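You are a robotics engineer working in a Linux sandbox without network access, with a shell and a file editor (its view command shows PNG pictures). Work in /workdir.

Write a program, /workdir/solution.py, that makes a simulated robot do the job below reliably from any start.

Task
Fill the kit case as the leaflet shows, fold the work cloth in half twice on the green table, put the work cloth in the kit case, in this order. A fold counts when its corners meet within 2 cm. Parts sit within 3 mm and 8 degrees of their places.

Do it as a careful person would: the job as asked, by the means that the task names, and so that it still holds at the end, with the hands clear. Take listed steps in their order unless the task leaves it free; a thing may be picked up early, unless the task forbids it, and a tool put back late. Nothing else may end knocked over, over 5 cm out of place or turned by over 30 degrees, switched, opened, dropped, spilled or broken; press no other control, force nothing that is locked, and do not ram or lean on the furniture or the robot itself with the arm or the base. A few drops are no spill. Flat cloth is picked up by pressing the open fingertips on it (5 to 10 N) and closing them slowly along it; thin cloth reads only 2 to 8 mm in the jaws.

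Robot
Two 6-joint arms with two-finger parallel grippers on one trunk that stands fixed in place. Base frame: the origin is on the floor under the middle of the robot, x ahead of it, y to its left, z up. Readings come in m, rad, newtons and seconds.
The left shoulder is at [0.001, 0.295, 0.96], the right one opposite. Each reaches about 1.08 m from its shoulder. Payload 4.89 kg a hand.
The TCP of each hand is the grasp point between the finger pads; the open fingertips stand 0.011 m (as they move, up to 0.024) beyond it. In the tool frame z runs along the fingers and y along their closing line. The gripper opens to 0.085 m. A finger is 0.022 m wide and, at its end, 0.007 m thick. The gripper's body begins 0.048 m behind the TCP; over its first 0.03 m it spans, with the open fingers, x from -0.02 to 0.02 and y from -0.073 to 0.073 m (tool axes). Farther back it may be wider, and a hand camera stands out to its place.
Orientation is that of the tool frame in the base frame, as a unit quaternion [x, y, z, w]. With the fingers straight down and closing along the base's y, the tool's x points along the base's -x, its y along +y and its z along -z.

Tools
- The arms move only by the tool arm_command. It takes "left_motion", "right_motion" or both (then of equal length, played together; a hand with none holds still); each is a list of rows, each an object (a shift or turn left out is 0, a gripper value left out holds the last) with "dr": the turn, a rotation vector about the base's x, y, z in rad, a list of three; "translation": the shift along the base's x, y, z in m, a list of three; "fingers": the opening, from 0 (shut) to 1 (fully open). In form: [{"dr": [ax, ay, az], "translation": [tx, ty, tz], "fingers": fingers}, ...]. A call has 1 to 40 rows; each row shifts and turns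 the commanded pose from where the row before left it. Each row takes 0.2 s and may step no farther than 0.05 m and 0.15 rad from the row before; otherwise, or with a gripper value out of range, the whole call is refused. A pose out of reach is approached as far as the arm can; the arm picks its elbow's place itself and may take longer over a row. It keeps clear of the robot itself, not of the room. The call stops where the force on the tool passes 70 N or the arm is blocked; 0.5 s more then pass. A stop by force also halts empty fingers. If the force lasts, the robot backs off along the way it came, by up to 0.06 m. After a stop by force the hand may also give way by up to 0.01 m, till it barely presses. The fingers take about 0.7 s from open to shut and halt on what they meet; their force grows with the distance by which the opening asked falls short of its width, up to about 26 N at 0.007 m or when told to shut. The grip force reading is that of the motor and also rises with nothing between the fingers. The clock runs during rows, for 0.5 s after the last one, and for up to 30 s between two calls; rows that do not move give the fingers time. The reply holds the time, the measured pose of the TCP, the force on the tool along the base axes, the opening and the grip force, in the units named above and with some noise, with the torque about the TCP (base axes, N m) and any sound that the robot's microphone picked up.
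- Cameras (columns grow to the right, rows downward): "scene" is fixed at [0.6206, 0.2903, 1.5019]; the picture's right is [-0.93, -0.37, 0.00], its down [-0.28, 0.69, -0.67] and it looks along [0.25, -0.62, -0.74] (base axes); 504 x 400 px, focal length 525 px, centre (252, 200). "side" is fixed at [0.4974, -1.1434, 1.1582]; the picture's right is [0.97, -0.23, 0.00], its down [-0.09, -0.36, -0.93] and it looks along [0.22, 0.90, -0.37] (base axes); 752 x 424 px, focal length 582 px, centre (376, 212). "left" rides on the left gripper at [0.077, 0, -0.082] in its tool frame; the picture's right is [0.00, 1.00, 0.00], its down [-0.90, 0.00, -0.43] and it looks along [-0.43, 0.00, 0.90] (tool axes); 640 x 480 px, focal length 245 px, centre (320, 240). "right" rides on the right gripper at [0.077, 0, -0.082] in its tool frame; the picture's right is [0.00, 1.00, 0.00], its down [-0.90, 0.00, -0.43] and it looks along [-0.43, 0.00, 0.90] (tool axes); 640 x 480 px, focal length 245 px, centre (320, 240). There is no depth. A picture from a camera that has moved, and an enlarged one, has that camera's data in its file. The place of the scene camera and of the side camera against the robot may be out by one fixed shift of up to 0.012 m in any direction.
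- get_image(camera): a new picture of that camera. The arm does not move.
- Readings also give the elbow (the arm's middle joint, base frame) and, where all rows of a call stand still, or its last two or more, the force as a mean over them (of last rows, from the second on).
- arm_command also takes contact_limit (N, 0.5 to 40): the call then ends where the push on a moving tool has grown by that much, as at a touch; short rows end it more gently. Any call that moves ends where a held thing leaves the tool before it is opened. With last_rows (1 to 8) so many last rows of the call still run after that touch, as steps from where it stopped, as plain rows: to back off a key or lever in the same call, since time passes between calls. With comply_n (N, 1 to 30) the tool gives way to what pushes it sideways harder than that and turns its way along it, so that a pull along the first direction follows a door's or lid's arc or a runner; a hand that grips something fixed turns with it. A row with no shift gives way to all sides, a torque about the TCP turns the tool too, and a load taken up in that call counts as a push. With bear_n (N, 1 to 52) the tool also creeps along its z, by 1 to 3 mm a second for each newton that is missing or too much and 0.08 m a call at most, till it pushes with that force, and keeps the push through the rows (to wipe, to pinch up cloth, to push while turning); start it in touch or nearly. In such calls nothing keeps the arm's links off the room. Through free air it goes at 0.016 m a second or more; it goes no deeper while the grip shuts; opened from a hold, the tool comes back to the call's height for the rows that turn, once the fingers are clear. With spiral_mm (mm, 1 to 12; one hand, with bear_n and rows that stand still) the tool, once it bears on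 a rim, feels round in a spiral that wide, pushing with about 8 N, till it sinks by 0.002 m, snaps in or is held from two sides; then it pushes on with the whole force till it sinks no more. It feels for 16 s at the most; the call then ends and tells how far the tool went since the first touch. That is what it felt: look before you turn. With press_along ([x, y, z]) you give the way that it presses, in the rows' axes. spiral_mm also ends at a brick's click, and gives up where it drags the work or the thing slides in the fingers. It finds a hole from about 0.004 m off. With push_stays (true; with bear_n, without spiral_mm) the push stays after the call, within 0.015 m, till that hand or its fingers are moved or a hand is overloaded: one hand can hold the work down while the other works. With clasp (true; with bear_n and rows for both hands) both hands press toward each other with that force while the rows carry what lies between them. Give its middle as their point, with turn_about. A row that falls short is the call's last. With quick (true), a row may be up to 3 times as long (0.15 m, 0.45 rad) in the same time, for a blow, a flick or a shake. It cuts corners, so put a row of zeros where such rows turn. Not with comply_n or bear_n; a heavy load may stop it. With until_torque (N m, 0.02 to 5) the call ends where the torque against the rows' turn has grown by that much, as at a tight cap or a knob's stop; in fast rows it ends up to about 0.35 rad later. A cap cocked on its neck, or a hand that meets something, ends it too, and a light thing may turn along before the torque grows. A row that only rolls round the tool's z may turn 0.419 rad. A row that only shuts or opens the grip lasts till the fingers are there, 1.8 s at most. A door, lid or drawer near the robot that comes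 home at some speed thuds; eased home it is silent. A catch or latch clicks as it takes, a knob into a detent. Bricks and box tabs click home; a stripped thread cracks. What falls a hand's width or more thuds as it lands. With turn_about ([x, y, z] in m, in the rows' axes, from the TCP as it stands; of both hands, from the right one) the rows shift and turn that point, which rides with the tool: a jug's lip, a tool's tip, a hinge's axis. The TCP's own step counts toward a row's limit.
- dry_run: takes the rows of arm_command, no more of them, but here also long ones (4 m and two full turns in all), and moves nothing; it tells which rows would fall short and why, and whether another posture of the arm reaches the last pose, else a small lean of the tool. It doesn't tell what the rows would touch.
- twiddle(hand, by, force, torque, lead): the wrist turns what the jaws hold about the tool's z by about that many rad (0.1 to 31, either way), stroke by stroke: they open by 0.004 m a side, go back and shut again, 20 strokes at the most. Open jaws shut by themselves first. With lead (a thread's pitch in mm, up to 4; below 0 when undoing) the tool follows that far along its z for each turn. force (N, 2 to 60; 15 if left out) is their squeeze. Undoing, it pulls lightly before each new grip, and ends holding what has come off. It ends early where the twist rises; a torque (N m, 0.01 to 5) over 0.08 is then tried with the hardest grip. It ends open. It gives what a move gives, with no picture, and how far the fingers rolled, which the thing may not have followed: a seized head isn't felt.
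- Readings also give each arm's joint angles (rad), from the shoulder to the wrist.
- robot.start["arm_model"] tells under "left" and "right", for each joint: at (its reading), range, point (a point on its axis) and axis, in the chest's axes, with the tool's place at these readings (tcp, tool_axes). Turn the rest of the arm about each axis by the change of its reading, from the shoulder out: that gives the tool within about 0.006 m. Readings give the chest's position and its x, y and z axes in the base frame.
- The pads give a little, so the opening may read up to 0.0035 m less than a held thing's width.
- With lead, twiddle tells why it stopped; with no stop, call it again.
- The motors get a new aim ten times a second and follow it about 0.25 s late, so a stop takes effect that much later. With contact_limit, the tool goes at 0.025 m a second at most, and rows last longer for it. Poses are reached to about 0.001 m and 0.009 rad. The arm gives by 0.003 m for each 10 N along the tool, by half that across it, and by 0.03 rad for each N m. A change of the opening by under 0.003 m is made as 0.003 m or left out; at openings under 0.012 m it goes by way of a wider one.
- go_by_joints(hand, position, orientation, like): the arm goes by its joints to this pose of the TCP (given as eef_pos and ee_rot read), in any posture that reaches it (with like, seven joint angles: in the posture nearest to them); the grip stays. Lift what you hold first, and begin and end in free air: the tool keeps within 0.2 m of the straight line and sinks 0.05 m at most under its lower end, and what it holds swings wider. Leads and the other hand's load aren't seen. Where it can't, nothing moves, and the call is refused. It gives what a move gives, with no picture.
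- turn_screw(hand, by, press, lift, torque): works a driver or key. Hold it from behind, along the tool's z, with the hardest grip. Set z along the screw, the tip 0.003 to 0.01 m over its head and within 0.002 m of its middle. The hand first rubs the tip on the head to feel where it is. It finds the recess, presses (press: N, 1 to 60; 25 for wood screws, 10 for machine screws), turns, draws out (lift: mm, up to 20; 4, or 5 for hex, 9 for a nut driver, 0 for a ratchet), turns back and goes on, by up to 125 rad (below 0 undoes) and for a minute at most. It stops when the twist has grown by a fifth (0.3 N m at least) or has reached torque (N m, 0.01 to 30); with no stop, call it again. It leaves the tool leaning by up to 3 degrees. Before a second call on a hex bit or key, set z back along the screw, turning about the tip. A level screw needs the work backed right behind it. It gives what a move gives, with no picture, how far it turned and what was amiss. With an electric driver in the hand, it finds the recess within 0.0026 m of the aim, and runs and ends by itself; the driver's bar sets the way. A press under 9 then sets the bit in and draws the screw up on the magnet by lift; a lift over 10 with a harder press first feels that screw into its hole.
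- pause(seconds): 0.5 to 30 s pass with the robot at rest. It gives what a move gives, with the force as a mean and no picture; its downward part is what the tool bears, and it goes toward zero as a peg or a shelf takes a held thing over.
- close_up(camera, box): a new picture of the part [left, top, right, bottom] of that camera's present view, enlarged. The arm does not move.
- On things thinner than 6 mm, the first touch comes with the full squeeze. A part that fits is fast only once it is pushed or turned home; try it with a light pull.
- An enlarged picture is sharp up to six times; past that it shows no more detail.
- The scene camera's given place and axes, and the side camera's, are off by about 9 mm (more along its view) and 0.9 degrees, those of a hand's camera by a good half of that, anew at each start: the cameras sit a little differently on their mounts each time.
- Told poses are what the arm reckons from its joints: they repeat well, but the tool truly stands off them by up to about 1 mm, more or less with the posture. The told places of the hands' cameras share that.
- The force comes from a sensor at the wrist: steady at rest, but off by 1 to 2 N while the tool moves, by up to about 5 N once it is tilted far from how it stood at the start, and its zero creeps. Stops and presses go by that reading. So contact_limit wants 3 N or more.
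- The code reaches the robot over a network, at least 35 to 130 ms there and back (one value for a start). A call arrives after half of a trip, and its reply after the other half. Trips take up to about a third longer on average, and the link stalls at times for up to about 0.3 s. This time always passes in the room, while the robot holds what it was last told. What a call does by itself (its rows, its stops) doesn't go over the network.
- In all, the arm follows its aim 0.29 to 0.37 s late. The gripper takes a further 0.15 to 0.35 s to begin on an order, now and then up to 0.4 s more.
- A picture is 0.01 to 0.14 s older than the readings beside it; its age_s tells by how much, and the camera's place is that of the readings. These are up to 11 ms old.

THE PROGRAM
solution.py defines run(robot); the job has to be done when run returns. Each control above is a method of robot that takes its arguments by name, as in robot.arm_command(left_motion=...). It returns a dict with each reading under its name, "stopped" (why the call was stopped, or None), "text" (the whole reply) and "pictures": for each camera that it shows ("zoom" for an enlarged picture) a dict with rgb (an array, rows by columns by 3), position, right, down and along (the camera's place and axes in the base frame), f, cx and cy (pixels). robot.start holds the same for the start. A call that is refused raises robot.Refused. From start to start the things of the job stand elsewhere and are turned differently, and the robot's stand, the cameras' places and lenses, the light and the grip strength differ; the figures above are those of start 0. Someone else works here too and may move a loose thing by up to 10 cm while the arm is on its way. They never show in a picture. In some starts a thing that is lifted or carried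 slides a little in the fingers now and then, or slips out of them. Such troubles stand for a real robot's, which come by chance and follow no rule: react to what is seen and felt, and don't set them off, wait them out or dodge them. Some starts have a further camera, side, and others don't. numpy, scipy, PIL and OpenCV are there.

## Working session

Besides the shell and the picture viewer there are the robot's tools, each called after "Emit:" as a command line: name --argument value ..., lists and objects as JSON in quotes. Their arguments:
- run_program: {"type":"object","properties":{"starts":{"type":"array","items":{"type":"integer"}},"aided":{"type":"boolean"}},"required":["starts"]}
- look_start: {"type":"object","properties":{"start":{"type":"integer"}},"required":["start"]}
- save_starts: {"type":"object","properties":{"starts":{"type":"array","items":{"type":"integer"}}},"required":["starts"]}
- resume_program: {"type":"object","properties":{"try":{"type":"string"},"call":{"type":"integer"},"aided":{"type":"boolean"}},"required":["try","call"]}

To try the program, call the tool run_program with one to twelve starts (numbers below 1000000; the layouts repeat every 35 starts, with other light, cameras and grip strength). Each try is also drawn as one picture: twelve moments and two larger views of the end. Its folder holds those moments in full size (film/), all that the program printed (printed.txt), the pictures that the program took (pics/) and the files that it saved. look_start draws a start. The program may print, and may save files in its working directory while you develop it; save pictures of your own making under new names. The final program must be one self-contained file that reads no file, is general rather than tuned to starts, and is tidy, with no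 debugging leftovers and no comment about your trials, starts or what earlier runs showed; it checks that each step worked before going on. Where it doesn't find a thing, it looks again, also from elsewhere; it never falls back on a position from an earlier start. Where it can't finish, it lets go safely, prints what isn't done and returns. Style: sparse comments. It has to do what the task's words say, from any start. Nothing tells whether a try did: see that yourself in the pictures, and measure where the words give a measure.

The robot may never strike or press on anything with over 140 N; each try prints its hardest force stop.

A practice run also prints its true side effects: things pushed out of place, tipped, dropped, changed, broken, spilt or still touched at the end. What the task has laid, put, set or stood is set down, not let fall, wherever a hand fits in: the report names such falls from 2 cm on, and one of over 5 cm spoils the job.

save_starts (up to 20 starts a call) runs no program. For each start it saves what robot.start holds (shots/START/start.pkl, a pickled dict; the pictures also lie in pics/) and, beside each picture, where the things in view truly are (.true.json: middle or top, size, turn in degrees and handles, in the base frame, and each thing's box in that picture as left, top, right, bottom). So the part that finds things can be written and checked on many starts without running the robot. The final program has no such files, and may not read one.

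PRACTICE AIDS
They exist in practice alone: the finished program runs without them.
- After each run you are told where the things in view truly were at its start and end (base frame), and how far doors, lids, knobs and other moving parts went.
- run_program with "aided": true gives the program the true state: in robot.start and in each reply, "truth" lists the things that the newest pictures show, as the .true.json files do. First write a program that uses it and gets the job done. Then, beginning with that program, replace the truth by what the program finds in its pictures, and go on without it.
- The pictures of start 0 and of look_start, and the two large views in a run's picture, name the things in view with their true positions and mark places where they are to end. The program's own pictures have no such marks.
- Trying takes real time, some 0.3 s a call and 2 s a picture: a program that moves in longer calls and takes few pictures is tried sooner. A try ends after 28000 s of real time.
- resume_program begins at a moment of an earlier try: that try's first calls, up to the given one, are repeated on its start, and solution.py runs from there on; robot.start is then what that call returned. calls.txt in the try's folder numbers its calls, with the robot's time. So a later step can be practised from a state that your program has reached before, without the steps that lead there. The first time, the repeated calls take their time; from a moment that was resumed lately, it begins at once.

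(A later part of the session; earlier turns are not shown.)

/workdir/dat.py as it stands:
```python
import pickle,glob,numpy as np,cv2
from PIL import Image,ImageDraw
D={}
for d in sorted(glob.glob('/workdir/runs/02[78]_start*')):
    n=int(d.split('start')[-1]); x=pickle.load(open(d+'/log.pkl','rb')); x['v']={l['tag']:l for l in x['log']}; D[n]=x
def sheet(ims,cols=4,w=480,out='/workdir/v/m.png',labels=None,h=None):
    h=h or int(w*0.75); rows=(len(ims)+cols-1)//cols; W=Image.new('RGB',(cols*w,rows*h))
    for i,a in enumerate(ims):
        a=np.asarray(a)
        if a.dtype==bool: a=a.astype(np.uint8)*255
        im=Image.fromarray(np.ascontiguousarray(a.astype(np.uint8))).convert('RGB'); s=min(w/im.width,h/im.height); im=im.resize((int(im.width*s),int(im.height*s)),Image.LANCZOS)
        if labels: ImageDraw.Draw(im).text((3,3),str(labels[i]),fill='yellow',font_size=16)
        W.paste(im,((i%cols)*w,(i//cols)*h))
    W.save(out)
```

```bash
cd /workdir; cat src/c_things.py
```

```text
def circle(radius, count=36):
    angles = np.linspace(0, 2 * np.pi, count, endpoint=False)
    out = heading(angles).T
    return radius * out, out @ turn(np.pi / 2).T


def rectangle(half, count=10):
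    """Points along the four sides, anticlockwise and clear of the corners, with their tangents."""
    side = np.c_[np.ones(count), np.linspace(-0.85, 0.85, count)]
    turns = [turn(k * np.pi / 2).T for k in range(4)]
    return np.vstack([side @ t for t in turns]) * half, np.repeat([t[1] for t in turns], count, axis=0)


class Part:
    """A part of the kit: its shape, the coloured ring or disc near its top, its pocket and where it is."""

    def __init__(self, name, size, bevel, colour, mark, pocket):
        self.name, self.colour, self.mark = name, np.array(colour), np.array(mark) / 1000
        self.half, self.height = np.array(size[:2]) / 2000, size[2] / 1000
        self.round = size[0] == size[1]
        self.pocket, self.hole = np.array(pocket) / 1000, self.half + (0.0006 if self.round else 0.0012)
        rim = circle(1)[0] if self.round else np.array([[1, 1], [1, -1], [-1, 1], [-1, -1]])
        b = bevel / 1000
        self.solid = np.vstack([level(rim * (self.half - inset), z)
                                for inset, z in ((b, 0), (0, b), (0, self.height - b), (b, self.height))])
        self.pos, self.rot = None, Rotation.identity()
        self.seated = False

    def upright(self):
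        return self.rot.apply(UP)[2] > 0.9

    def body(self):
        return self.pos + self.rot.apply(self.solid)

    def middle(self):
        return self.pos + self.rot.apply(UP * self.height / 2)

    def pocket_rim(self):
        points, tangents = circle(self.hole[0]) if self.round else rectangle(self.hole)
        return points + self.pocket, tangents

    def in_pocket(self, xy):
        d = np.abs(xy - self.pocket)
        return self.hole[0] - np.hypot(*d.T) if self.round else (self.hole - d).min(axis=-1)


def kit():
    """The parts in the leaflet's order, with their pockets in the case's frame (mm)."""
    return [
        Part("mint spool", (28.8, 28.8, 44), 0.5, (-0.145, -0.005, 0.055, 0.04), (9, 13.4, 37.6), (-62, -26)),
        Part("rose spool", (28.8, 28.8, 44), 0.5, (0.36, 0.17, 0.14, 0.06), (9, 13.4, 37.6), (-62, 26)),
        Part("blue bead tube", (21.8, 21.8, 56), 0.6, (-0.52, 0.63, 0.28, 0.15), (0, 10.5, 56), (-62, -72)),
        Part("amber bead tube", (21.8, 21.8, 56), 0.6, (0.5, -1.0, 0.22, 0.1), (0, 10.5, 56), (-62, 72)),
        Part("wax block", (23.6, 39.6, 32), 1.5, (0.18, -0.82, 0.22, 0.06), (0, 11.5, 32), (-123, -67)),
        Part("clasp tin", (42, 42, 30), 1.3, (0.0, 0.02, 0.06, 0.05), (0, 20.7, 29.5), (-123, 68)),
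        Part("glue stick", (15.6, 15.6, 62), 1.0, (1.08, -0.13, 0.28, 0.12), (0, 7, 62), (-123, -18)),
        Part("needle case", (15.8, 15.8, 52), 2.0, (0.52, -0.27, 0.13, 0.06), (0, 7.5, 51), (-123, 18)),
    ]


class Frame:
    """A place and a turn on the table."""

    def __init__(self, xy, yaw):
        self.xy, self.yaw = np.array(xy), yaw

    def world(self, local):
        return np.asarray(local) @ turn(self.yaw).T + self.xy

    def local(self, xy):
        return (np.asarray(xy)[..., :2] - self.xy) @ turn(self.yaw)


class Case(Frame):
    """The kit case; its x runs from the foam to the cloth bay."""

    HALF = np.array([0.16, 0.10])
    FOAM_MIDDLE, FOAM_HALF = np.array([-0.0935, 0.0]), np.array([0.062, 0.0957])
    BAY, BAY_HALF = np.array([0.064, 0.0]), np.array([0.089, 0.095])

    def borders(self, view, parts, wood_only):
        """The visible borders of the wood in the case's frame, with the wood on their left."""
        inner, along = rectangle(self.FOAM_HALF, 16)
        outer = rectangle(self.HALF - 0.0007, 16)[0]
        within = np.sum((self.local(view.eye) - outer) * (along @ turn(np.pi / 2).T), axis=1) > 0
        points = [level(inner + self.FOAM_MIDDLE, np.where(along[:, 1] > 0.5, FOAM, RIM)),
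                  level(outer, np.where(within, RIM, TABLE + 0.002))]
        tangents = [-along, along]
        for part in parts:
            rim, along = part.pocket_rim()
            for z, other in ((FOAM, FLOOR), (FLOOR, FOAM)) * (not part.seated):
                depth = part.in_pocket(self.local(view.locate(view.project(level(self.world(rim), z)), other)))
                seen = (depth > 0) | (depth < -0.0022) & (z == FOAM and not wood_only)
                points.append(level(rim[seen], z))
                tangents.append(along[seen])
        return np.vstack(points), np.vstack(tangents)

    def measure(self, view, parts, reach):
        rough = reach > 0.0015
        points, tangents = self.borders(view, parts, rough)
        layer = (view.rgb[..., 0] - 0.7 * view.rgb[..., 2]) / 100 if rough else np.log(view.rgb + 20)
        pixels = max(2.0, reach * view.scale(level(self.world(self.FOAM_MIDDLE), FOAM)))
        found, normal, strength = view.edges(layer, level(self.world(points[:, :2]), points[:, 2]),
                                             level(tangents @ turn(self.yaw).T, 0), pixels)
        good = (strength > 0.02) & view.clear(found, view.cover([p.body() for p in parts if p.pos is not None], 0.0015))
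        return points[good], found[good], normal[good]

    def misfit(self, view, points, found, normal):
        wall = np.any(np.abs(points[:, :2] - self.FOAM_MIDDLE) > self.FOAM_HALF - 0.001, axis=1)
        off = view.project(level(self.world(points[:, :2]), points[:, 2])) - found
        return np.sum(off * normal, axis=1) * np.where(wall, 0.4, 1)

    def refine(self, view, parts, reaches=(0.005, 0.002, 0.0012, 0.0008)):
        """Fits the case to one view; returns the number of edge points that agree."""
        scale = view.scale(level(self.world(self.FOAM_MIDDLE), FOAM))
        for reach in reaches:
            edges, start = self.measure(view, parts, reach), np.array([*self.xy, self.yaw])
            if len(edges[0]) < 12:
                return 0
            fit = least_squares(lambda q: np.r_[Case(q[:2], q[2]).misfit(view, *edges), (q - start) * [100, 100, 30]],
                                start, loss="cauchy", f_scale=max(0.4, reach * scale / 5), x_scale=1e-3)
            self.xy, self.yaw = fit.x[:2], fit.x[2]
        return int(np.sum(np.abs(fit.fun[:-3]) < max(0.8, 0.0004 * scale)))


def find_case(view, near, span):
    """Matches the pattern of dark foam and wood over places and turns."""
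    cell, size = 0.002, 181
    count = int(2 * span / cell) + size
    corner = np.asarray(near) - count // 2 * cell
    flat, seen = view.plan(corner, (count, count), cell, FOAM)
    foam = likeness(flat, FOAM_COLOUR) * (flat[..., 1] < 110) * (flat[..., 1] > 35)
    layer = ((foam - likeness(flat, WOOD_COLOUR)) * seen).astype(np.float32)
    grid = (np.moveaxis(np.indices((size, size)), 0, -1) - size // 2) * cell
    best = (0.0, None)
    for yaw in np.arange(-45, 46, 2.5) * DEG:
        local = grid @ turn(yaw)
        pattern = np.all(np.abs(local) < Case.HALF, axis=-1) * np.where(local[..., 0] > 0, -0.3, -1.0)
        pattern[np.all(np.abs(local - Case.FOAM_MIDDLE) < Case.FOAM_HALF, axis=-1)] = 1
        score = cv2.matchTemplate(layer, (pattern / np.abs(pattern).sum()).astype(np.float32), cv2.TM_CCORR)
        if score.max() > best[0]:
            peak = np.array(np.unravel_index(score.argmax(), score.shape))
            best = (score.max(), Case(corner + (peak + size // 2) * cell, yaw))
    return best[1] if best[0] > 0.2 else None


def fit_mount(views, case, parts):
    """Finds the camera's error on its bracket from views of the empty pockets, and with it the case."""
    cases = [find_case(view, case.xy, 0.04) for view in views]
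    if not all(c and c.refine(view, parts, (0.008, 0.004)) > 15 for c, view in zip(cases, views)):
        return None

    def misfit(q):
        for view in views:
            view.remount(q[:6])
        return np.concatenate([Case(q[6:8], q[8]).misfit(v, *e) for v, e in zip(views, edges)] + [15 * q[:6]])

    q = np.r_[np.zeros(6), case.xy, case.yaw]
    for reach in (0.004, 0.002, 0.0008):
        edges = [c.measure(view, parts, reach) for c, view in zip(cases, views)]
        q = least_squares(misfit, q, loss="cauchy", f_scale=400 * reach, x_scale=1e-3).x
        errors = np.abs(misfit(q))
        cases = [Case(q[6:8], q[8])] * len(views)
    return (q[:6], cases[0]) if np.median(errors) < 0.4 and len(errors) > 400 else None


def contour(view, part, pos, rot):
    """The part's outline in this view, and the ring of a spool's thread, in the part's own frame."""
    points, tangents = view.silhouette(pos + rot.apply(part.solid))
    points, tangents = rot.inv().apply(points - pos), rot.inv().apply(tangents)
    if part.mark[0] > 0 and unit(view.eye - pos) @ rot.apply(UP) > 0.6:
        ring, along = circle(part.mark[1], 28)
        points, tangents = np.vstack([points, level(ring, part.mark[2])]), np.vstack([tangents, level(along, 0)])
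    return points, tangents


def fit_part(view, part, pos, rot, moves, reaches=(0.002, 0.001, 0.0006)):
    """Fits the outline by the given moves (shift, turn about the middle); returns the share that agrees too."""
    logs, scale, hub = np.log(view.rgb + 20), view.scale(pos), UP * part.height / 2

    def moved(q):
        new = Rotation.from_rotvec(q @ moves[:, 3:]) * rot
        return pos + q @ moves[:, :3] + rot.apply(hub) - new.apply(hub), new

    for reach in reaches:
        points, tangents = contour(view, part, pos, rot)
        found, normal, strength = view.edges(logs, pos + rot.apply(points), rot.apply(tangents), max(2, reach * scale))
        good = strength > 0.012

        def misfit(q):
            p, r = moved(q)
            return np.r_[np.sum((view.project(p + r.apply(points)) - found) * normal, axis=1)[good], q]

        fit = least_squares(misfit, np.zeros(len(moves)), loss="cauchy", f_scale=max(0.4, reach * scale / 4),
                            x_scale=1e-3)
        pos, rot = moved(fit.x)
    return pos, rot, np.sum(np.abs(fit.fun[:good.sum()]) < max(0.7, 0.0003 * scale)) / len(points)


def grain(rgb, blur):
    """Direction of the edges as (cos, sin) of the doubled angle, near unit length wherever there is one."""
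    logs = cv2.GaussianBlur(np.log(rgb + 20), (0, 0), blur)
    gx, gy = (cv2.Sobel(logs, cv2.CV_32F, *order) * blur / 8 for order in ((1, 0), (0, 1)))
    xx, yy, xy = (gx * gx).sum(axis=2), (gy * gy).sum(axis=2), (gx * gy).sum(axis=2)
    return np.dstack([xx - yy, 2 * xy]) / (xx + yy + 0.02 ** 2)[..., None]


def support(view, field, points, tangents):
    """How well the picture's edges run along each of several contours."""
    at = view.project(points)
    along = view.project(points + 1e-4 * tangents) - at
    double = 2 * np.arctan2(along[..., 1], along[..., 0])
    seen = view.sample(at, field)
    return -np.mean((seen[..., 0] * np.cos(double) + seen[..., 1] * np.sin(double)) * view.clear(at), axis=-1)


def mark_share(view, part, pos, rot):
    """How much the part's top looks as it should; the grey tin is known by the lettering on its lid."""
    radii = np.linspace(part.mark[0] + 0.001, part.mark[1] - 0.0015, 8)
    pixels = view.project(pos + level([circle(r, 32)[0] for r in radii], part.mark[2]) @ rot.as_matrix().T)
    rgb = view.sample(pixels)
    share = np.mean(likeness(rgb, part.colour) * view.inside(pixels) * (rgb.max(axis=-1) > 35))
    if part.colour[0] == 0:
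        ink, paper = np.percentile(rgb[:3, :, 1], [8, 85])
        share *= np.clip((1 - ink / (paper + 1) - 0.1) / 0.15, 0, 1) * (np.percentile(rgb[5:, :, 1], 10) > 0.4 * paper)
    return float(share)


def ground(view, part, pos):
    """Height of what the part rests on, told by the colour beside its foot."""
    ring = circle(part.half.max() + 0.002)[0]
    ring = ring[ring @ unit((view.eye - pos)[:2]) > 0]
    rgb = view.sample(view.project(pos + level(ring, 0))[None])[0]
    shares = {TRAY: likeness(rgb, TRAY_COLOUR), TABLE: likeness(rgb, TABLE_GREEN),
              FLOOR: likeness(rgb, WOOD_COLOUR), TABLE + 0.002: likeness(rgb, CLOTH_COLOUR)}
    return max(shares, key=lambda z: shares[z].mean())


def find_round(view, part, near, span):
    """Looks for a round part standing within span of near; returns score, place and turn."""
    cell, (inner, outer, height) = 0.001, part.mark
    count, corner = int(2 * span / cell) + 51, np.asarray(near[:2]) - span - 25 * cell
    flat, seen = view.plan(corner, (count, count), cell, TRAY + height)
    down, across = (np.indices((51, 51)) - 25) * cell
    radius, double = np.hypot(down, across), 2 * np.arctan2(down, across)
    disc, ring = (radius >= inner) & (radius < outer - 0.0005), np.abs(radius - outer) < 0.0008
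    field = grain(flat, 0.9) * seen[..., None]
    edge = sum(cv2.filter2D(field[..., i], -1, ring * f(double) / ring.sum()) for i, f in enumerate((np.cos, np.sin)))
    score = cv2.filter2D(likeness(flat, part.colour) * seen, -1, disc / disc.sum()) * (0.1 + np.maximum(edge, 0))
    score = np.pad(score[25:-25, 25:-25], 25)
    peaks = np.argwhere((score == ndimage.maximum_filter(score, 15)) & (score > max(0.04, 0.4 * score.max())))
    best, rot = (0.0, None, None), about_z(yaw_of(part.rot))
    shifts = level(np.mgrid[-5:6, -5:6].reshape(2, -1).T * 0.001, 0)
    for peak in sorted(peaks, key=lambda p: -score[tuple(p)])[:4]:
        pos = level(corner + peak * cell, TRAY)
        field = grain(view.rgb, max(0.8, 0.0006 * view.scale(pos)))
        points, tangents = contour(view, part, pos, rot)
        pos = pos + shifts[support(view, field, pos + rot.apply(points) + shifts[:, None], rot.apply(tangents)).argmax()]
        pos = view.locate(view.project(pos + UP * part.height / 2), ground(view, part, pos) + part.height / 2)
        pos, _, share = fit_part(view, part, pos - UP * part.height / 2, rot, SLIDE[:2])
        best = max(best, (share * mark_share(view, part, pos, rot), pos, rot), key=lambda t: t[0])
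    return best


def find_block(view, part, near, span):
    """Fits the block's outline to each patch of its colour; returns score, place and turn."""
    yellow = cv2.GaussianBlur(np.maximum(likeness(view.rgb, part.colour), likeness(view.rgb, WAX_GLARE)), (0, 0), 1.5)
    patches, count = ndimage.label(yellow > 0.45)
    ways, best = circle(1, 24)[0], (0.0, None, None)
    for k in np.argsort(-np.bincount(patches.ravel())[1:])[:min(count, 3)]:
        pixels = np.argwhere(patches == k + 1)[:, ::-1]
        pos = view.locate(pixels.mean(axis=0), TRAY + part.height / 2) - UP * part.height / 2
        if np.abs(pos[:2] - near[:2]).max() > span + 0.01 or len(pixels) < (0.018 * view.scale(pos)) ** 2:
            continue
        z, extent = ground(view, part, pos), (pixels @ ways.T).max(axis=0)

        def misfit(q):
            return (view.project(level(q[:2], z) + about_z(q[2]).apply(part.solid)) @ ways.T).max(axis=0) - extent

        q = min((least_squares(misfit, [*pos[:2], yaw], loss="soft_l1", x_scale=[1, 1, 50]) for yaw in (0, 1, 2)),
                key=lambda fit: fit.cost).x
        pos, rot, share = fit_part(view, part, level(q[:2], z), about_z(q[2]), SLIDE, (0.0012, 0.0006))
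        filled = yellow[view.cover([pos + rot.apply(part.solid)], 0) > 0].mean()
        best = max(best, (share * filled, pos, rot), key=lambda t: t[0])
    return best


def find_standing(view, part, near, span):
    return (find_round if part.round else find_block)(view, part, near, span)


def table_edges(view, case):
    """The x of the table's near edge and the y of its right edge."""
    cell, corner = 0.002, np.array([0.4, case.xy[1] - 0.7])
    flat, seen = view.plan(corner, (300, 400), cell, TABLE)
    top = cv2.GaussianBlur(likeness(flat, TABLE_GREEN) + likeness(flat, CLOTH_COLOUR), (0, 0), 1) > 0.5
    top = ndimage.binary_opening(top & seen, iterations=3)
    if top.sum() * cell ** 2 < 0.05:
        return None
    first = [np.percentile(top.argmax(axis=k)[top.any(axis=k)], 25) for k in (0, 1)]
    return corner + np.array(first) * cell + 0.002


class Cloth(Frame):
    """The cloth's outline seen from above; the next fold runs along its y, and the last one lies at +y."""

    CORNERS = np.array([[-1, -1], [1, -1], [1, 1], [-1, 1]])

    def __init__(self, points, sure, yaw):
        angle = cv2.minAreaRect(points.astype(np.float32))[2] * DEG
        ways = self.CORNERS @ turn(yaw + wrap(angle - yaw, np.pi / 2)).T
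        corners = points[(points @ ways.T).argmax(axis=0)]
        along = self.CORNERS[:, 0] @ corners
        super().__init__(corners.mean(axis=0), np.arctan2(along[1], along[0]))
        self.outline, self.corners = self.local(points), self.local(corners)
        self.size = (self.CORNERS * self.corners).sum(axis=0) / 2
        self.area = cv2.contourArea(points.astype(np.float32))
        self.sure, self.whole = sure, sure.all()

    def follow(self, seen):
        """Moves this outline onto what is seen of the cloth now; says whether the two agree."""
        tree, points = cKDTree(self.outline), seen.world(seen.outline[seen.sure][::4])
        starts = [[*self.xy, self.yaw], [*seen.world([(seen.size[0] - self.size[0]) / 2, 0]), seen.yaw]]
        fit = min((least_squares(lambda q: tree.query(Frame(q[:2], q[2]).local(points))[0], start, loss="soft_l1",
                                 f_scale=0.002, x_scale=[1, 1, 8], diff_step=2e-4, max_nfev=40) for start in starts),
                  key=lambda f: f.cost)
        self.xy, self.yaw = fit.x[:2], fit.x[2]
        return np.percentile(fit.fun, 90) < 0.006


def find_cloth(view, near, span, yaw, edges, z):
    cell = 0.001
    count, corner = int(2 * span / cell), np.asarray(near) - span
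    flat, seen = view.plan(corner, (count, count), cell, z)
    seen &= np.all(np.moveaxis(np.indices(seen.shape), 0, -1) * cell + corner > edges, axis=-1)
    orange = (cv2.GaussianBlur(likeness(flat, CLOTH_COLOUR), (0, 0), 1) > 0.4) & seen
    orange = cv2.morphologyEx(orange.astype(np.uint8), cv2.MORPH_CLOSE, np.ones((5, 5)))
    rings = cv2.findContours(orange, cv2.RETR_EXTERNAL, cv2.CHAIN_APPROX_NONE)[0]
    ring = max(rings, key=cv2.contourArea, default=None)
    if ring is None or cv2.contourArea(ring) * cell ** 2 < 0.004:
        return None
    ring = ring[:, 0, ::-1]
    return Cloth(corner + ring * cell, ndimage.binary_erosion(seen, iterations=3)[tuple(ring.T)], yaw)
```

```bash
cd /workdir; cat src/d_cell.py src/e_kit.py
```

```text
def finger_solids(width):
    """Pads, links and body of the gripper as convex solids in the tool's frame."""
    gap, tip = width / 2 + 0.001, TIP - tip_rise(width)
    pad = [(0.011, gap, gap + 0.007, tip), (0.011, gap, gap + 0.007, tip - 0.038)]
    link = [(0.011, gap + 0.006, gap + 0.014, tip - 0.01), (0.016, gap + 0.006, gap + 0.022, tip - 0.037)]
    knuckle = [link[1], (0.021, 0.012, 0.06 + gap / 3, -0.05)]
    body = [(0.024, 0, 0.075, -0.046), (0.038, 0, 0.075, -0.07)]
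    return [np.array([(sx * x, sy * y, z) for x, *ys, z in solid for y in ys for sx in (-1, 1)])
            for solid in (pad, link, knuckle, body) for sy in (-1, 1)]


class Cell(Arms):
    """The robot with its right hand camera and what it knows of the table."""

    PARK = pose((0.45, 0.3), 1.05)

    def __init__(self, robot):
        super().__init__(robot)
        self.mount, self.gain = np.zeros(6), 1.0
        self.parts, self.case = kit(), None

    def look(self, point=None, half=0.1):
        """A picture from the resting hand, enlarged to half metres either side of the point."""
        self.rest()
        tcp, rot = self.frame()
        if point is None:
            picture = self.robot.get_image(camera="right")["pictures"]["right"]
        else:
            lens = self.robot.start["pictures"]["right"]
            axes = np.array([lens["right"], lens["down"], lens["along"]])
            axes = (rot * Rotation.from_quat(self.robot.start["right_ee_rot"]).inv()).apply(axes)
            d = axes @ (point - tcp - rot.apply(CAMERA)) - self.mount[:3]
            size = np.array(lens["rgb"].shape[1::-1]) / 2
            box = size * np.clip(half * lens["f"] / max(d[2], 0.05) / size[0], 1 / 6, 1)
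            middle = np.clip(size + lens["f"] * d[:2] / max(d[2], 0.05), box, 2 * size - box)
            corners = [int(v) for v in np.r_[middle - box, middle + box]]
            picture = self.robot.close_up(camera="right", box=corners)["pictures"]["zoom"]
        view = View(picture, self.mount, self.gain)
        view.hidden = view.cover([tcp + rot.apply(solid) for solid in finger_solids(self.width())], 0.0005)
        return view

    def travel(self, goal, height=0.87, **options):
        """Goes up, across at a safe height, and down to the goal."""
        now = self.at()
        height = max(height, min(now[2], goal[2]))
        way = [raised(p, max(0, height - p[2])) for p in (now, goal)]
        way = way[int(now[2] > height - 0.002):] + [goal] * int(goal[2] < height - 0.002)
        return self.move(way, **options)

    def reaching(self, xy, heights, yaw, limit=0.795):
        """The smallest tilt with which the right hand gets to these heights above xy, or None."""
        for tilt in np.arange(0, 31, 3) * DEG:
            if all(stretch("right", pose(xy, z, yaw, 0, tilt)) < limit for z in heights):
                return tilt
        return None

    def survey(self):
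        """Finds the case from high up, and calibrates the camera on its pockets."""
        self.move(left=self.PARK, right=pose((0.70, -0.27), 1.05), jaws=JAW)
        for spot in ((0.70, -0.27), (0.72, -0.05), (0.68, -0.45), (0.66, -0.2)):
            self.travel(pose(spot, 1.05))
            self.gain = 1.0
            self.gain = balance(self.look())
            self.case = find_case(self.look(), (0.8, spot[1]), 0.3)
            if self.case and self.calibrate():
                return
        raise Trouble("the kit case was not found")

    def calibrate(self):
        foam, views = self.case.world(Case.FOAM_MIDDLE), []
        for yaw, z, tilt in ((-70, 0.80, 0), (-20, 0.95, 20), (120, 0.88, -15), (110, 0.80, 0), (40, 0.80, 10)):
            self.move(pose(foam, z, yaw * DEG, 0, tilt * DEG))
            views.append(self.look(level(foam, FOAM), 0.14))
        fitted = fit_mount(views, self.case, self.parts)
        if fitted:
            self.mount, self.case = fitted
        return bool(fitted)

    def check_case(self, view):
        """Finds the case anew in a view that shows most of it."""
        case = find_case(view, self.case.xy, 0.14)
        if not case or case.refine(view, self.parts) < 25:
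            return False
        self.case = case
        for part in self.parts:
            if part.seated:
                part.pos, part.rot = level(case.world(part.pocket), FLOOR), about_z(case.yaw)
        return True

    def relocate_case(self):
        for z, aside in ((0.95, 0.0), (1.02, 0.06), (1.02, -0.08), (0.9, 0.0)):
            self.travel(pose(self.case.world((-0.07, aside)), z))
            if self.check_case(self.look(level(self.case.world((-0.04, 0)), FOAM), 0.3)):
                return
        raise Trouble("the kit case was lost from sight")

    def overlook(self, xy, half, height=0.36):
        """Brings the camera to this height over the table, with xy amid the part of its view that the hand leaves."""
        for tilt in np.arange(0, 41, 4) * DEG:
            goal = pose(xy, TABLE + height, 0, 0, tilt)
            goal[:3] += attitude(goal).apply(UP * TIP - CAMERA) - [height * np.tan(tilt + 10 * DEG), 0, 0]
            if stretch("right", goal) < 0.79:
                break
        self.travel(goal)
        return self.look(level(xy, TABLE), half)


def finger_gap(p, width, obstacles):
    """Least distance from the fingers, opened to this width, to the points."""
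    d = attitude(p).inv().apply(obstacles - p[:3]) + UP * tip_rise(width)
    thickness = 0.007 + np.clip(-d[:, 2] - 0.03, 0, 0.02)
    across = np.maximum(width / 2 - np.abs(d[:, 1]), np.abs(d[:, 1]) - width / 2 - thickness)
    out = np.c_[np.abs(d[:, 0]) - 0.011, across, d[:, 2]]
    return np.min(np.linalg.norm(np.maximum(out, 0), axis=1) + np.minimum(out.max(axis=1), 0))


class Filler:
    """Moves the parts from the tray to their pockets."""

    CARRY = 0.822

    def __init__(self, cell):
        self.cell = cell
        self.held = None

    def run(self):
        self.find_all()
        for part in self.cell.parts:
            for _ in range(5):
                if self.pick(part) and self.place(part):
                    break
            else:
                raise Trouble(f"the {part.name} is not in its pocket")

    def find_all(self):
        cell = self.cell
        for shift in ((0, 0), (-0.03, 0.08), (0, -0.1), (0.04, 0.02)):
            middle = cell.case.world((-0.02, 0.2)) + shift
            cell.travel(pose(middle - [0.03, 0], 1.0))
            view = cell.look(level(middle, RIM), 0.27)
            for part in cell.parts:
                if part.pos is None:
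                    score, pos, rot = find_standing(view, part, middle, 0.17)
                    if score > 0.2:
                        part.pos, part.rot = pos, rot
            if all(part.pos is not None for part in cell.parts):
                break
        else:
            raise Trouble("not all parts were found")
        block = next(part for part in cell.parts if not part.round)
        for part in cell.parts:
            if part.round:
                part.rot = about_z(wrap(yaw_of(block.rot), np.pi / 2))

    def obstacles(self, part):
        case = self.cell.case
        edges = [rectangle(half, 40)[0] + middle for half, middle in
                 ((Case.FOAM_HALF, Case.FOAM_MIDDLE), (Case.HALF, 0), (Case.BAY_HALF, Case.BAY))]
        points = [level(case.world(np.vstack(edges)), z) for z in (RIM, RIM - 0.005)]
        for other in self.cell.parts:
            if other is not part:
                rim = (circle(other.half[0], 24) if other.round else rectangle(other.half))[0]
                points += [other.pos + other.rot.apply(level(rim, z)) for z in np.linspace(0, other.height, 7)]
        return np.vstack(points)

    def plan_grip(self, part):
        """The grip with most room for the fingers both at the part and at its pocket."""
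        cell, obstacles, width = self.cell, self.obstacles(part), 2 * part.half[0]
        pocket, spin = cell.case.world(part.pocket), cell.case.yaw - yaw_of(part.rot)
        depth = min(0.026, part.height - 0.013) - tip_rise(width)
        if part.round:
            grips = [(yaw, yaw + wrap(spin)) for yaw in cell.case.yaw - wrap(spin) + np.arange(-90, 121, 15) * DEG]
        else:
            start = wrap(yaw_of(part.rot) + np.pi / 2, np.pi)
            grips = [(yaw, cell.case.yaw + end) for yaw in (start, start + np.pi) for end in (-np.pi / 2, np.pi / 2)
                     if yaw < 2.3]
        best = None
        for yaw, end in grips:
            tilts = [cell.reaching(xy, (z + depth, self.CARRY + depth), angle)
                     for xy, z, angle in ((part.pos, part.pos[2], yaw), (pocket, FLOOR, end))]
            if None in tilts:
                continue
            grip = pose(part.pos, part.pos[2] + depth, yaw, 0, max(tilts))
            room = min(finger_gap(grip, width + 0.014, obstacles) - 0.002,
                       finger_gap(pose(pocket, FLOOR + depth, end, 0, max(tilts)), width + 0.005, obstacles))
            worth = min(room, 0.005) - 0.004 * max(tilts) - 0.0005 * abs(yaw - 0.8) - 0.0002 * abs(end + 0.1 - yaw)
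            if best is None or worth > best[0]:
                best = (worth, grip, end)
        if best is None:
            raise Trouble(f"the {part.name} is out of reach")
        return best[1], best[2] - cell.case.yaw

    def spot(self, part, span):
        """Looks for the part from where the hand is; says whether it was seen."""
        view = self.cell.look(part.middle(), span + 0.04)
        score, pos, rot = find_standing(view, part, part.pos, span)
        if score > 0.25:
            part.pos, part.rot = pos, rot
        return score > 0.25

    def confirm(self, part):
        """Checks that the part is between the open fingers, and measures it once more."""
        view = self.cell.look(part.middle(), 0.055)
        part.pos, part.rot, share = fit_part(view, part, part.pos, part.rot, SLIDE[:2] if part.round else SLIDE)
        return share > 0.4

    def search(self, part):
        cell, centre = self.cell, part.pos[:2]
        for z, shift, span in ((0.95, (0, 0), 0.13), (1.0, (-0.06, 0.06), 0.2), (1.0, (-0.06, -0.08), 0.25)):
            xy = np.minimum(centre + shift, [0.8, 0.1])
            cell.travel(pose(xy, z, 0, 0, cell.reaching(xy, [z], 0) or 0), jaws=JAW)
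            if self.spot(part, span):
                return
        raise Trouble(f"the {part.name} was not found")

    def pick(self, part):
        cell, width = self.cell, 2 * part.half[0]
        for _ in range(5):
            grip, self.end = self.plan_grip(part)
            cell.travel(raised(grip, 0.82 - grip[2]), 0.835, jaws=width + 0.014)
            if not self.spot(part, 0.03):
                self.search(part)
            elif np.linalg.norm(part.pos[:2] - grip[:2]) < 0.008:
                break
        else:
            return False
        grip[:2] = part.pos[:2]
        if not part.round:
            grip[3] += wrap(yaw_of(part.rot) + np.pi / 2 - grip[3], np.pi)
        cell.move(raised(grip, part.pos[2] + part.height + 0.012 - grip[2]))
        touched = cell.move(grip, step=0.01, contact_limit=6)
        if touched or not self.confirm(part):
            cell.move(raised(grip, 0.83 - grip[2]))
            return False
        cell.grip([width + 0.003, width - 0.008, width - 0.008])
        if abs(cell.width() - width + 0.001) > 0.004:
            cell.grip([width + 0.014])
            cell.move(raised(grip, 0.83 - grip[2]))
            return False
        tcp, rot = cell.frame()
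        self.held = rot.inv().apply(part.pos - tcp) * [1, 0, 1], rot.inv() * part.rot
        self.grip = grip
        return True

    def carried(self):
        tcp, rot = self.cell.frame()
        return tcp + rot.apply(self.held[0]), rot * self.held[1]

    def aim(self, part, z):
        """The hand's pose that holds the part upright with its foot at z over its pocket."""
        case, axis = self.cell.case, self.held[1].apply(UP)
        p = pose(case.world(part.pocket), z, case.yaw + self.end, 0, np.arctan2(-axis[0], -axis[2]))
        if not part.round:
            p[3] += wrap(case.yaw - yaw_of(attitude(p) * self.held[1]), np.pi)
        p[:3] += attitude(p).apply(UP * TIP - self.held[0])
        return p

    def holding(self, part):
        return self.cell.width() > 2 * part.half[0] - 0.004

    def measure_held(self, view, part):
        """Fits the part between the fingers, where it may have slid or swung."""
        tcp, hand = self.cell.frame()
        pos, rot = self.carried()
        ahead, across = hand.apply([1, 0, 0]), hand.apply([0, 1, 0])
        sideways, sinking = np.r_[across, 0, 0, 0], np.r_[UP, 0, 0, 0]
        part.pos, part.rot, share = fit_part(view, part, pos, rot, np.array([sideways]), (0.001, 0.0006))
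        self.held = hand.inv().apply(part.pos - tcp), hand.inv() * part.rot
        return share

    def line_up(self, part):
        """Brings the part just over its pocket; says whether it is still in the hand."""
        cell = self.cell
        for _ in range(4):
            over = self.aim(part, self.CARRY)
            cell.travel(over, over[2], step=0.03)
            view = cell.look(level(cell.case.world((-0.05, 0)), FOAM), 0.3)
            part.pos, part.rot = self.carried()
            if not self.holding(part):
                return False
            if not cell.check_case(view):
                cell.relocate_case()
            elif np.linalg.norm((self.aim(part, self.CARRY) - over)[:2]) < 0.01:
                break
        cell.move(self.aim(part, FOAM + 0.022), step=0.02)
        view = cell.look(level(cell.case.world(part.pocket), FOAM), 0.12)
        if not self.holding(part):
            return False
        self.measure_held(view, part)
        cell.case.refine(view, cell.parts, (0.0015, 0.0008))
        return True

    def insert(self, part, spiral):
        cell, still = self.cell, {"right": [{"translation": [0, 0, 0]}] * 4}
        goal = self.aim(part, FOAM + 0.004)
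        cell.move(goal, step=0.01)
        cell.rest()
        cell.move(goal)
        cell.move(raised(goal, -0.028), step=0.004, contact_limit=5)
        for search in ({}, {"spiral_mm": spiral}):
            if self.carried()[0][2] > FLOOR + 0.004:
                cell.play(still, bear_n=6, press_along=[0, 0, -1], **search)
        return self.carried()[0][2] < FOAM - 0.006

    def let_go(self, part):
        cell = self.cell
        part.pos, part.rot = self.carried()
        cell.grip([2 * part.half[0] + 0.005])
        cell.move(raised(cell.at(), 0.86 - cell.at()[2]), step=0.02)

    def sits(self, view, part):
        pos, rot = level(self.cell.case.world(part.pocket), FLOOR), about_z(self.cell.case.yaw)
        found, rot, share = fit_part(view, part, pos, rot, SLIDE[:2] if part.round else SLIDE)
        return np.linalg.norm(found - pos) < 0.003 and share > 0.3

    def place(self, part):
        cell, home = self.cell, self.grip
        for spiral in (3, 4, 6):
            if not self.line_up(part):
                cell.look(); cell.move(raised(cell.at(), 0.1), jaws=JAW); cell.look(); cell.travel(pose((0.75, -0.1), 1.0)); cell.look()
                raise Trouble("lost")
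            if self.insert(part, spiral):
                break
        else:
            cell.travel(raised(home, 0.025), home[2] + self.CARRY - TRAY, step=0.03)
            cell.move(raised(home, -0.01), step=0.004, contact_limit=4)
            self.let_go(part)
            return False
        self.let_go(part)
        part.seated = True
        view = cell.look(level(cell.case.world((-0.05, 0)), FOAM), 0.25)
        part.seated = cell.check_case(view) and self.sits(view, part)
        return part.seated
```

```bash
cd /workdir; cat src/f_fold.py src/x_log.py src/x_cloth.py src/x_kit.py; cat dev.py
```

```text
def hand_gap(p, width, obstacles):
    """Least distance to the points from the gripper's thin linkage, its core and the box on its back."""
    x, y, z = attitude(p).inv().apply(obstacles - p[:3]).T
    finger = width / 2 + 0.013
    links = np.interp(-z, [0.04, 0.046, 0.1, 0.125], [finger, finger + 0.017, 0.069, 0.038])
    core = [np.interp(-z, [0.04, 0.06, 0.12, 0.125], half) for half in ([0.011, 0.02, 0.02, 0.038], [finger, finger, 0.03, 0.038])]
    solids = ([abs(x) - 0.0135, abs(y) - links, z], [abs(x) - core[0], abs(y) - core[1], z],
              [abs(x + 0.042) - 0.012, abs(y) - 0.02, abs(z + 0.127) - 0.021])
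    return min(np.max(gaps, axis=0).min() for gaps in solids)


class Fold:
    """One fold: where each hand pinches the cloth's midline (from the left edge), how wide and how hard."""

    def __init__(self, width, spots, right_lean, opening, force):
        self.width, self.spots, self.right_lean, self.opening, self.force = width, spots, right_lean, opening, force


class Stance:
    """The hands' poses for a fold: far is where the cloth's ends are to land, in the cloth's frame."""

    LIFT = [(-0.01, 0.14, 35), (0, 0.13, 40)]
    LAY = [(-0.01, 0.105, 40), (-0.06, 0.08, 45), (-0.11, 0.045, 50), (-0.14, 0.022, 50)]
    LEAVE = [(-0.17, 0.04, 45), (-0.18, 0.10, 30), (-0.17, 0.15, 20)]

    def __init__(self, fold, frame, lean, more, far):
        self.fold, self.frame, self.lean, self.more, self.far = fold, frame, lean, more, far

    def hands(self, x, z, roll):
        """Both hands on a line across the cloth, each with its lower fingertip corner over its spot."""
        leans = self.lean + self.more * np.clip((z - 0.03) / 0.07, 0, 1), self.fold.right_lean
        return {hand: pose(self.frame.world((self.far + x, self.fold.width / 2 - spot - 0.011 * np.cos(t) * np.sign(t))),
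                           TABLE + z + 0.011 * abs(np.sin(t)), self.frame.yaw + np.pi / 2, -roll * DEG, -t)
                for hand, spot, t in zip(("left", "right"), self.fold.spots, leans)}

    def path(self, points):
        return {hand: [self.hands(*p)[hand] for p in points] for hand in ("left", "right")}


class Folder:
    """Folds the cloth with both hands and draws it into the bay."""

    FIRST = Fold(0.26, (0.028, 0.232), 0.0, 0.030, 7)
    SECOND = Fold(0.13, (0.025, 0.110), -10 * DEG, 0.056, 9)

    def __init__(self, cell):
        self.cell = cell
        self.cloth, self.edges = None, None

    def run(self):
        self.survey()
        self.fold(self.FIRST)
        self.fold(self.SECOND)
        self.stow()

    def survey(self):
        cell = self.cell
        for aside, height in ((-0.2, 0.42), (-0.3, 0.44), (-0.1, 0.4)):
            view = cell.overlook(cell.case.world((-0.02, aside)), 0.6, height)
            self.edges = table_edges(view, cell.case)
            if self.edges is not None and cell.check_case(view):
                self.cloth = find_cloth(view, cell.case.world((0, -0.3)), 0.4, 0.0, self.edges, TABLE + 0.002)
                if self.cloth:
                    return
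        raise Trouble("the cloth was not found")

    def see(self, z=TABLE + 0.002):
        """The cloth as it shows from above, in a frame turned about as it is thought to be."""
        xy = self.cloth.xy
        for half, height in ((0.27, 0.36), (0.4, 0.42), (0.55, 0.44)):
            view = self.cell.overlook(np.maximum(xy, self.edges + 0.1), half, height)
            seen = find_cloth(view, xy, half, self.cloth.yaw, self.edges, z)
            if seen:
                xy = seen.xy
                if np.all(seen.world(seen.outline[~seen.sure]).__sub__(self.edges).min(axis=1) < 0.006):
                    return seen
        if seen:
            return seen
        raise Trouble("the cloth was lost from sight")

    def side(self, near, far):
        """The y of the case's right side where it comes closest, between these x."""
        rim = self.cell.case.world(rectangle(Case.HALF / 0.995, 60)[0])
        return rim[(rim[:, 0] > near - 0.03) & (rim[:, 0] < max(far, rim[:, 0].min()) + 0.03), 1].min()

    def shove(self, way, spot=(0, 0)):
        """Presses the open fingers on that spot of the cloth and slides it through the given frames."""
        cell, frames = self.cell, [self.cloth, *way]
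        tilts = [cell.reaching(f.world(spot), (TABLE, TABLE + 0.06), f.yaw) for f in frames]
        if None in tilts:
            raise Trouble("the cloth is out of reach")
        path = [pose(f.world(spot), TABLE + 0.011 * np.sin(max(tilts)) - tip_rise(JAW), f.yaw, 0, max(tilts)) for f in frames]
        cell.travel(raised(path[0], 0.02), jaws=JAW)
        self.touch(right=path[0])
        rows = cell.plan({"right": [raised(p, cell.at()[2] - p[2]) for p in path[1:]]}, 0.015, 0.08)["right"]
        cell.play({"right": [{"translation": [0, 0, 0]}] * 2 + rows}, bear_n=4, press_along=[0, 0, -1])
        cell.move(raised(cell.at(), 0.06))
        self.cloth.xy, self.cloth.yaw = way[-1].xy, way[-1].yaw

    def touch(self, **hand):
        (name, goal), = hand.items()
        if not self.cell.move(**{name: raised(goal, -0.012)}, contact_limit=3.5):
            raise Trouble("the table was not felt under the cloth")

    def lay_out(self):
        """Brings the cloth wholly on the table, turned square, and takes its outline."""
        for _ in range(4):
            self.cloth = self.see()
            if self.cloth.whole and abs(self.cloth.yaw) < 45 * DEG:
                return
            side = self.side(self.edges[0], self.edges[0] + 0.3)
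            middle = np.array([self.edges[0] + 0.155, side - 0.155])
            self.shove([Frame(middle, self.cloth.yaw), Frame(middle, 0.0)])
        raise Trouble("the cloth could not be laid out")

    def stance(self, fold):
        """Where to fold: the left hand has to reach over the case, for which the cloth may hang over the edge."""
        case, options = self.cell.case, []
        rim = case.world(rectangle(Case.HALF, 60)[0])
        obstacles = np.vstack([level(rim, RIM)] + [part.body() for part in self.cell.parts])
        for hang, yaw, gap in product(np.arange(0, 0.101, 0.02), (0.0, np.clip(case.yaw, -0.15, 0.15)), (0.012, 0.022, 0.035, 0.05)):
            frame = Frame((self.edges[0] + 0.135 - hang, case.xy[1] - 0.2), yaw)
            beside = frame.local(rim)
            frame.xy = frame.world((0, beside[beside[:, 0] < 0.16, 1].min() - gap - fold.width / 2))
            far = max(0.055, self.edges[0] + 0.14 - frame.xy[0])
            over = self.edges[1] + 0.02 - frame.world((0, fold.width / 2 - fold.spots[1]))[1]
            for lean, more in product(np.arange(25, 46, 5) * DEG, (0, 10 * DEG)):
                stance = Stance(fold, frame, lean, more, far)
                poses = [stance.hands(*p)["left"] for p in ((-far, 0, 0), *Stance.LIFT, *Stance.LAY[::3])]
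                excess = max(stretch("left", p) for p in poses) - 0.803
                room = min(hand_gap(p, fold.opening, obstacles) for p in (poses[0], poses[-1]))
                flaws = sum(max(0, v) for v in (excess, 0.008 - room, over))
                options.append((hang / 0.08 + (lean + more / 2) / (20 * DEG) - 4 * gap + 200 * flaws, stance))
        return min(options, key=lambda o: o[0])[1]

    def fold(self, fold):
        cell = self.cell
        self.lay_out()
        stance = self.stance(fold)
        goal, far, lean = stance.frame, stance.far, stance.lean
        for _ in range(4):
            if np.abs(goal.local(self.cloth.xy)).max() < 0.005 and abs(self.cloth.yaw - goal.yaw) < 2.5 * DEG:
                break
            self.shove([goal], (max(-0.025, self.edges[0] + 0.035 - min(goal.xy[0], self.cloth.xy[0])), 0))
            if not self.cloth.follow(self.see()):
                self.lay_out()
        cloth = stance.frame = self.cloth
        down = stance.hands(-far, 0, 0)
        cell.move(left=[pose((0.45, 0.0), 1.0, 0, 0, -lean / 2), down["left"] + [-0.05, 0.05, 0.2, -0.5, 0, 0]],
                  right=[down["right"] + [0, -0.05, 0.17, -0.7, 0, 0], down["right"] + [0, -0.03, 0.12, 0, 0, 0]],
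                  jaws=fold.opening)
        cell.move(**stance.path([(-far, 0.08, 0), (-far, 0.012, 0)]))
        for hand in down:
            self.touch(**{hand: raised(down[hand], -tip_rise(fold.opening))})
        self.pinch(("left", "right"), fold.opening, fold.force)
        cell.move(**stance.path([(-far, 0.06, 10), *Stance.LIFT]), step=0.02)
        cell.move(**stance.path(Stance.LAY), step=0.012)
        upper = attitude(cell.at()).apply([0, -0.003, 0]).tolist()
        rows = [{"fingers": 0.1 * k, "translation": upper} for k in (1, 2, 3, 4)] + [{"fingers": 0.4}] * 2
        cell.play({"left": rows, "right": rows})
        cell.move(**stance.path(Stance.LEAVE), step=0.015)
        cell.move(left=[pose((0.5, -0.1), 1.0, 1.0, 0, -lean / 2), Cell.PARK],
                  right=[pose(cell.at()[:2], 0.92, 0.9), pose(cell.at()[:2] + [0.05, 0], 0.98)], jaws=JAW)
        cloth.xy, cloth.yaw = cloth.world((far - 0.075, 0)), cloth.yaw + np.pi / 2

    def pinch(self, hands, opening, force):
        widths = [opening] * 2 + list(np.linspace(opening, 0, 9)) + [0] * 4
        self.cell.grip(widths, hands, bear_n=force, press_along=[0, 0, -1])

    def stow(self):
        cell, opening = self.cell, 0.055
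        self.cloth = self.see()
        beside = Frame(cell.case.world(Case.BAY + [0, -0.21]), cell.case.yaw)
        self.shove([Frame((self.cloth.xy[0] + 0.03, beside.xy[1]), self.cloth.yaw), beside])
        self.cloth = cloth = self.see()
        spot = cloth.world((0, cloth.size[1] / 2 - 0.014 - opening / 2))
        tilt = cell.reaching(cell.case.world(Case.BAY + [0, 0.03]), (TABLE, 0.85), cell.case.yaw) or 0.0
        down = pose(spot, TABLE + 0.011 * np.sin(tilt), cloth.yaw, 0, tilt)
        cell.travel(raised(down, 0.016), jaws=opening)
        self.touch(right=raised(down, -tip_rise(opening)))
        self.pinch(("right",), opening, 9)
        start = cell.case.local(spot)[1]
        way = [pose(cell.case.world(Case.BAY + [0, y]), down[2] + z, cell.case.yaw, 0, tilt)
               for y, z in ((start + 0.015, 0.035), (-0.139, 0.059), (-0.08, 0.059), (-0.04, 0.047), (0, 0.035), (0.024, 0.023))]
        cell.move(way, step=0.012)
        self.touch(right=raised(way[-1], -0.02))
        cell.grip([0] + list(np.linspace(0, opening, 9)) + [opening] * 2, bear_n=4, press_along=[0, 0, -1])
        cell.move([raised(way[-1], 0.04), raised(way[-1], 0.1)], step=0.015)
        cell.overlook(cell.case.world(Case.BAY), 0.2, 0.3)


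import pickle, time, builtins
def print(*a):
    with open('dbg.txt', 'a') as f: builtins.print(*a, file=f)
np.set_printoptions(suppress=True, linewidth=200)
NAMES = dict(zip([p.name for p in kit()], ['mint kit spool','rose kit spool','blue bead tube','amber bead tube','wax block','clasp tin','glue stick','needle case']))
class Spy:
    def __init__(s, robot):
        s.robot = robot; s.start = robot.start; s.Refused = robot.Refused; s.T = {}; s.log = []; s.take(robot.start); s.n = 0; s.last = robot.start; s.tag = ''; s.filler = None
    def take(s, r):
        t = r.get('truth')
        if t:
            t = t['things'] if isinstance(t, dict) else t
            s.T.update({x['name'] + ('_top' if 'top' in x else ''): x for x in t})
    def __getattr__(s, name):
        def call(**kw):
            r = getattr(s.robot, name)(**kw); s.take(r); s.n += 1
            if 'right_eef_pos' in r: s.last = r
            if name in ('get_image', 'close_up'):
                s.log.append(dict(n=s.n, tag=s.tag, pic=list(r['pictures'].values())[0], T=dict(s.T), state={k: v for k, v in s.last.items() if k.startswith(('right_', 'left_'))}, held=getattr(SPY, 'filler', None) and SPY.filler.held, case=SPY.cell.case and (SPY.cell.case.xy, SPY.cell.case.yaw)))
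            if name == 'arm_command' and (r['stopped'] or 'spiral_mm' in kw):
                print('   [%d] stop:' % s.n, 'touch' if 'changed by' in str(r['stopped']) else r['stopped'], np.round(r['right_contact_force'], 1), [l for l in r['text'].split('\n') if not l.startswith(('left', 'right', 'time', 'chest', 'truth', 'stopped'))] or '')
            return r
        return call
def hook(cls, name, after=None, before=None):
    old = getattr(cls, name)
    def new(self, *a, **k):
        if before: before(self, *a, **k)
        r = old(self, *a, **k)
        if after: after(self, r, *a, **k)
        return r
    setattr(cls, name, new)
def mm(x): return np.round(np.array(x) * 1e3, 1)
def tru(part):
    t = SPY.T.get(NAMES[part.name]); return t
def err(part, pos, rot):
    t = tru(part)
    return (mm(pos + rot.apply(UP * part.height / 2) - t['centre']), 'tilt', t['tilt']) if t else ''
def settag(t): SPY.tag = t
hook(Cell, 'survey', lambda s, r: print('mount', mm(s.mount[:3]), 'case', s.case.xy.round(4), round(s.case.yaw / DEG, 1)))
hook(Cell, 'check_case', lambda s, r, v: print('   case', r, mm(s.case.world((-0.09, 0)) - s._c.world((-0.09, 0))), round((s.case.yaw - s._c.yaw) / DEG, 2)), lambda s, v: setattr(s, '_c', s.case))
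hook(Filler, 'pick', lambda s, r, p: print('  pick', r, 'w', mm(s.cell.width()), *([mm(s.held[0]), np.round(s.grip[3:] / DEG), round(s.end / DEG)] if r else [])), lambda s, p: (print(p.name, '[%d]' % SPY.n), settag('pick ' + p.name)))
hook(Filler, 'spot', lambda s, r, p, span: print('   spot', span, r, *err(p, p.pos, p.rot)))
hook(Filler, 'place', lambda s, r, p: print('  place', r), lambda s, p: settag('place ' + p.name))
def insp(s, r, view, part):
    print('   held', round(r, 2), *err(part, part.pos, part.rot), 'w', mm(s.cell.width()))
hook(Filler, 'measure_held', insp, lambda s, *a: setattr(s, '_h', s.held))
hook(Filler, 'insert', lambda s, r, part, sp: print('   seat', r, mm(s.carried()[0] - level(s.cell.case.world(part.pocket), FLOOR)), s.cell.force().round(1), 'calls', SPY.n - s._n), lambda s, *a: setattr(s, '_n', SPY.n))
hook(Filler, 'sits', lambda s, r, v, p: print('   sits', r, mm(LAST['fit'][0] - p.pos), round(LAST['fit'][2], 2), *err(p, p.pos, p.rot)))
hook(Filler, 'confirm', lambda s, r, p: print('   confirm', r, *err(p, p.pos, p.rot), 'share', round(LAST['fit'][2], 2)))
LAST = {}
_fit = fit_part
def fit_part(*a, **k):
    LAST['fit'] = _fit(*a, **k); return LAST['fit']
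def cl(tag, f=None):
    t = SPY.T.get('work cloth')
    if not t: return
    C = np.array(t.get('own_corners', t['corners'])); d = np.linalg.norm(C[:, None] - C, axis=2); iu = np.triu_indices(4, 1); ds = np.sort(d[iu])
    if f is not None: C = np.c_[f.local(C), C[:, 2] - TABLE]
    else: C = C - np.r_[C.mean(0)[:2], TABLE]
    print('  ', tag, 'pairs', np.round(ds * 1e3).astype(int).tolist(), np.round(C * 1e3).astype(int).tolist())
def sawn(s, r, *a, **k):
    print('   see [%d]' % SPY.n, r.xy.round(3), round(r.yaw / DEG, 1), 'size', mm(r.size), 'area', round(r.area * 1e4), r.whole, 'pred', mm(r.xy - s.cloth.xy), round((r.yaw - s.cloth.yaw) / DEG, 1)); cl('truth', r)
hook(Folder, 'see', sawn)
hook(Cloth, 'follow', lambda s, r, seen: (print('   follow', r, s.xy.round(3), round(s.yaw / DEG, 1)), cl('truth', s)))
hook(Folder, 'stance', lambda s, r, f: print('   stance', r.frame.xy.round(3), round(r.frame.yaw / DEG), 'lean', round(r.lean / DEG), round(r.more / DEG), round(r.far, 3), 'edges', s.edges.round(3)))
hook(Folder, 'pinch', lambda s, r, h, *a: print('   pinch [%d]' % SPY.n, r, [(mm(s.cell.width(x)).item(), s.cell.force(x)[2].round(1).item(), mm(s.cell.at(x)[2] - TABLE).item()) for x in h]))
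hook(Folder, 'fold', None, lambda s, f: (print('fold', f.width, '[%d]' % SPY.n), settag('fold')))
hook(Folder, 'stow', None, lambda s: (print('stow', '[%d]' % SPY.n), settag('stow')))
def run(robot):
    global SPY
    SPY = Spy(robot); cell = Cell(SPY); SPY.cell = cell
    try:
        cell.survey()
        for p in cell.parts: p.seated = True; p.pos = level(cell.case.world(p.pocket), FLOOR)
        Folder(cell).run()
    except Trouble as e:
        print('TROUBLE', e); builtins.print('TROUBLE', e)
    finally:
        cl('end'); pickle.dump(dict(log=SPY.log, mount=cell.mount, gain=cell.gain), open('log.pkl', 'wb'))
def run(robot):
    global SPY
    SPY = Spy(robot); cell = Cell(SPY); SPY.filler = Filler(cell); SPY.cell = cell
    try:
        cell.survey(); SPY.filler.run()
        cell.travel(pose(cell.case.world((-0.05, 0)), 0.92), jaws=JAW); cell.look(level(cell.case.world(Case.FOAM_MIDDLE), FOAM), 0.15)
    except Trouble as e:
        print('TROUBLE', e); builtins.print('TROUBLE', e)
    finally:
        pickle.dump(dict(log=SPY.log, mount=cell.mount, gain=cell.gain), open('log.pkl', 'wb'))
from dat import *
import time
exec(''.join(open(f).read() for f in sorted(glob.glob('/workdir/src/[a-w]_*.py'))))
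np.set_printoptions(suppress=True,linewidth=200)
NAMES=['mint kit spool','rose kit spool','blue bead tube','amber bead tube','wax block','clasp tin','glue stick','needle case']
def runlog(r,n):
    x=pickle.load(open(glob.glob(f'/workdir/runs/{r}_start{n}')[0]+'/log.pkl','rb'))
    for l in x['log']:
        v=l['v']=View(l['pic'],x['mount'],x['gain']); st=l['state']; l['tcp']=np.array(st['right_eef_pos']); l['rot']=Rotation.from_quat(st['right_ee_rot'])
        v.hidden=v.cover([l['tcp']+l['rot'].apply(s) for s in finger_solids(st['right_width'])],0.0005)
    return x['log']
def draw(l,part,pos,rot,col=(255,255,0),im=None):
    v=l['v']; im=l['pic']['rgb'].copy() if im is None else im
    if pos is not None:
        for p in v.project(pos+rot.apply(contour(v,part,pos,rot)[0])): cv2.circle(im,tuple(np.round(p).astype(int).tolist()),1,col,-1)
    return im
def heldpose(l):
    rot=Rotation.from_quat(l['state']['right_ee_rot']); return np.array(l['state']['right_eef_pos'])+rot.apply(l['held'][0]),rot*l['held'][1]
PARTS={p.name:p for p in kit()}
```

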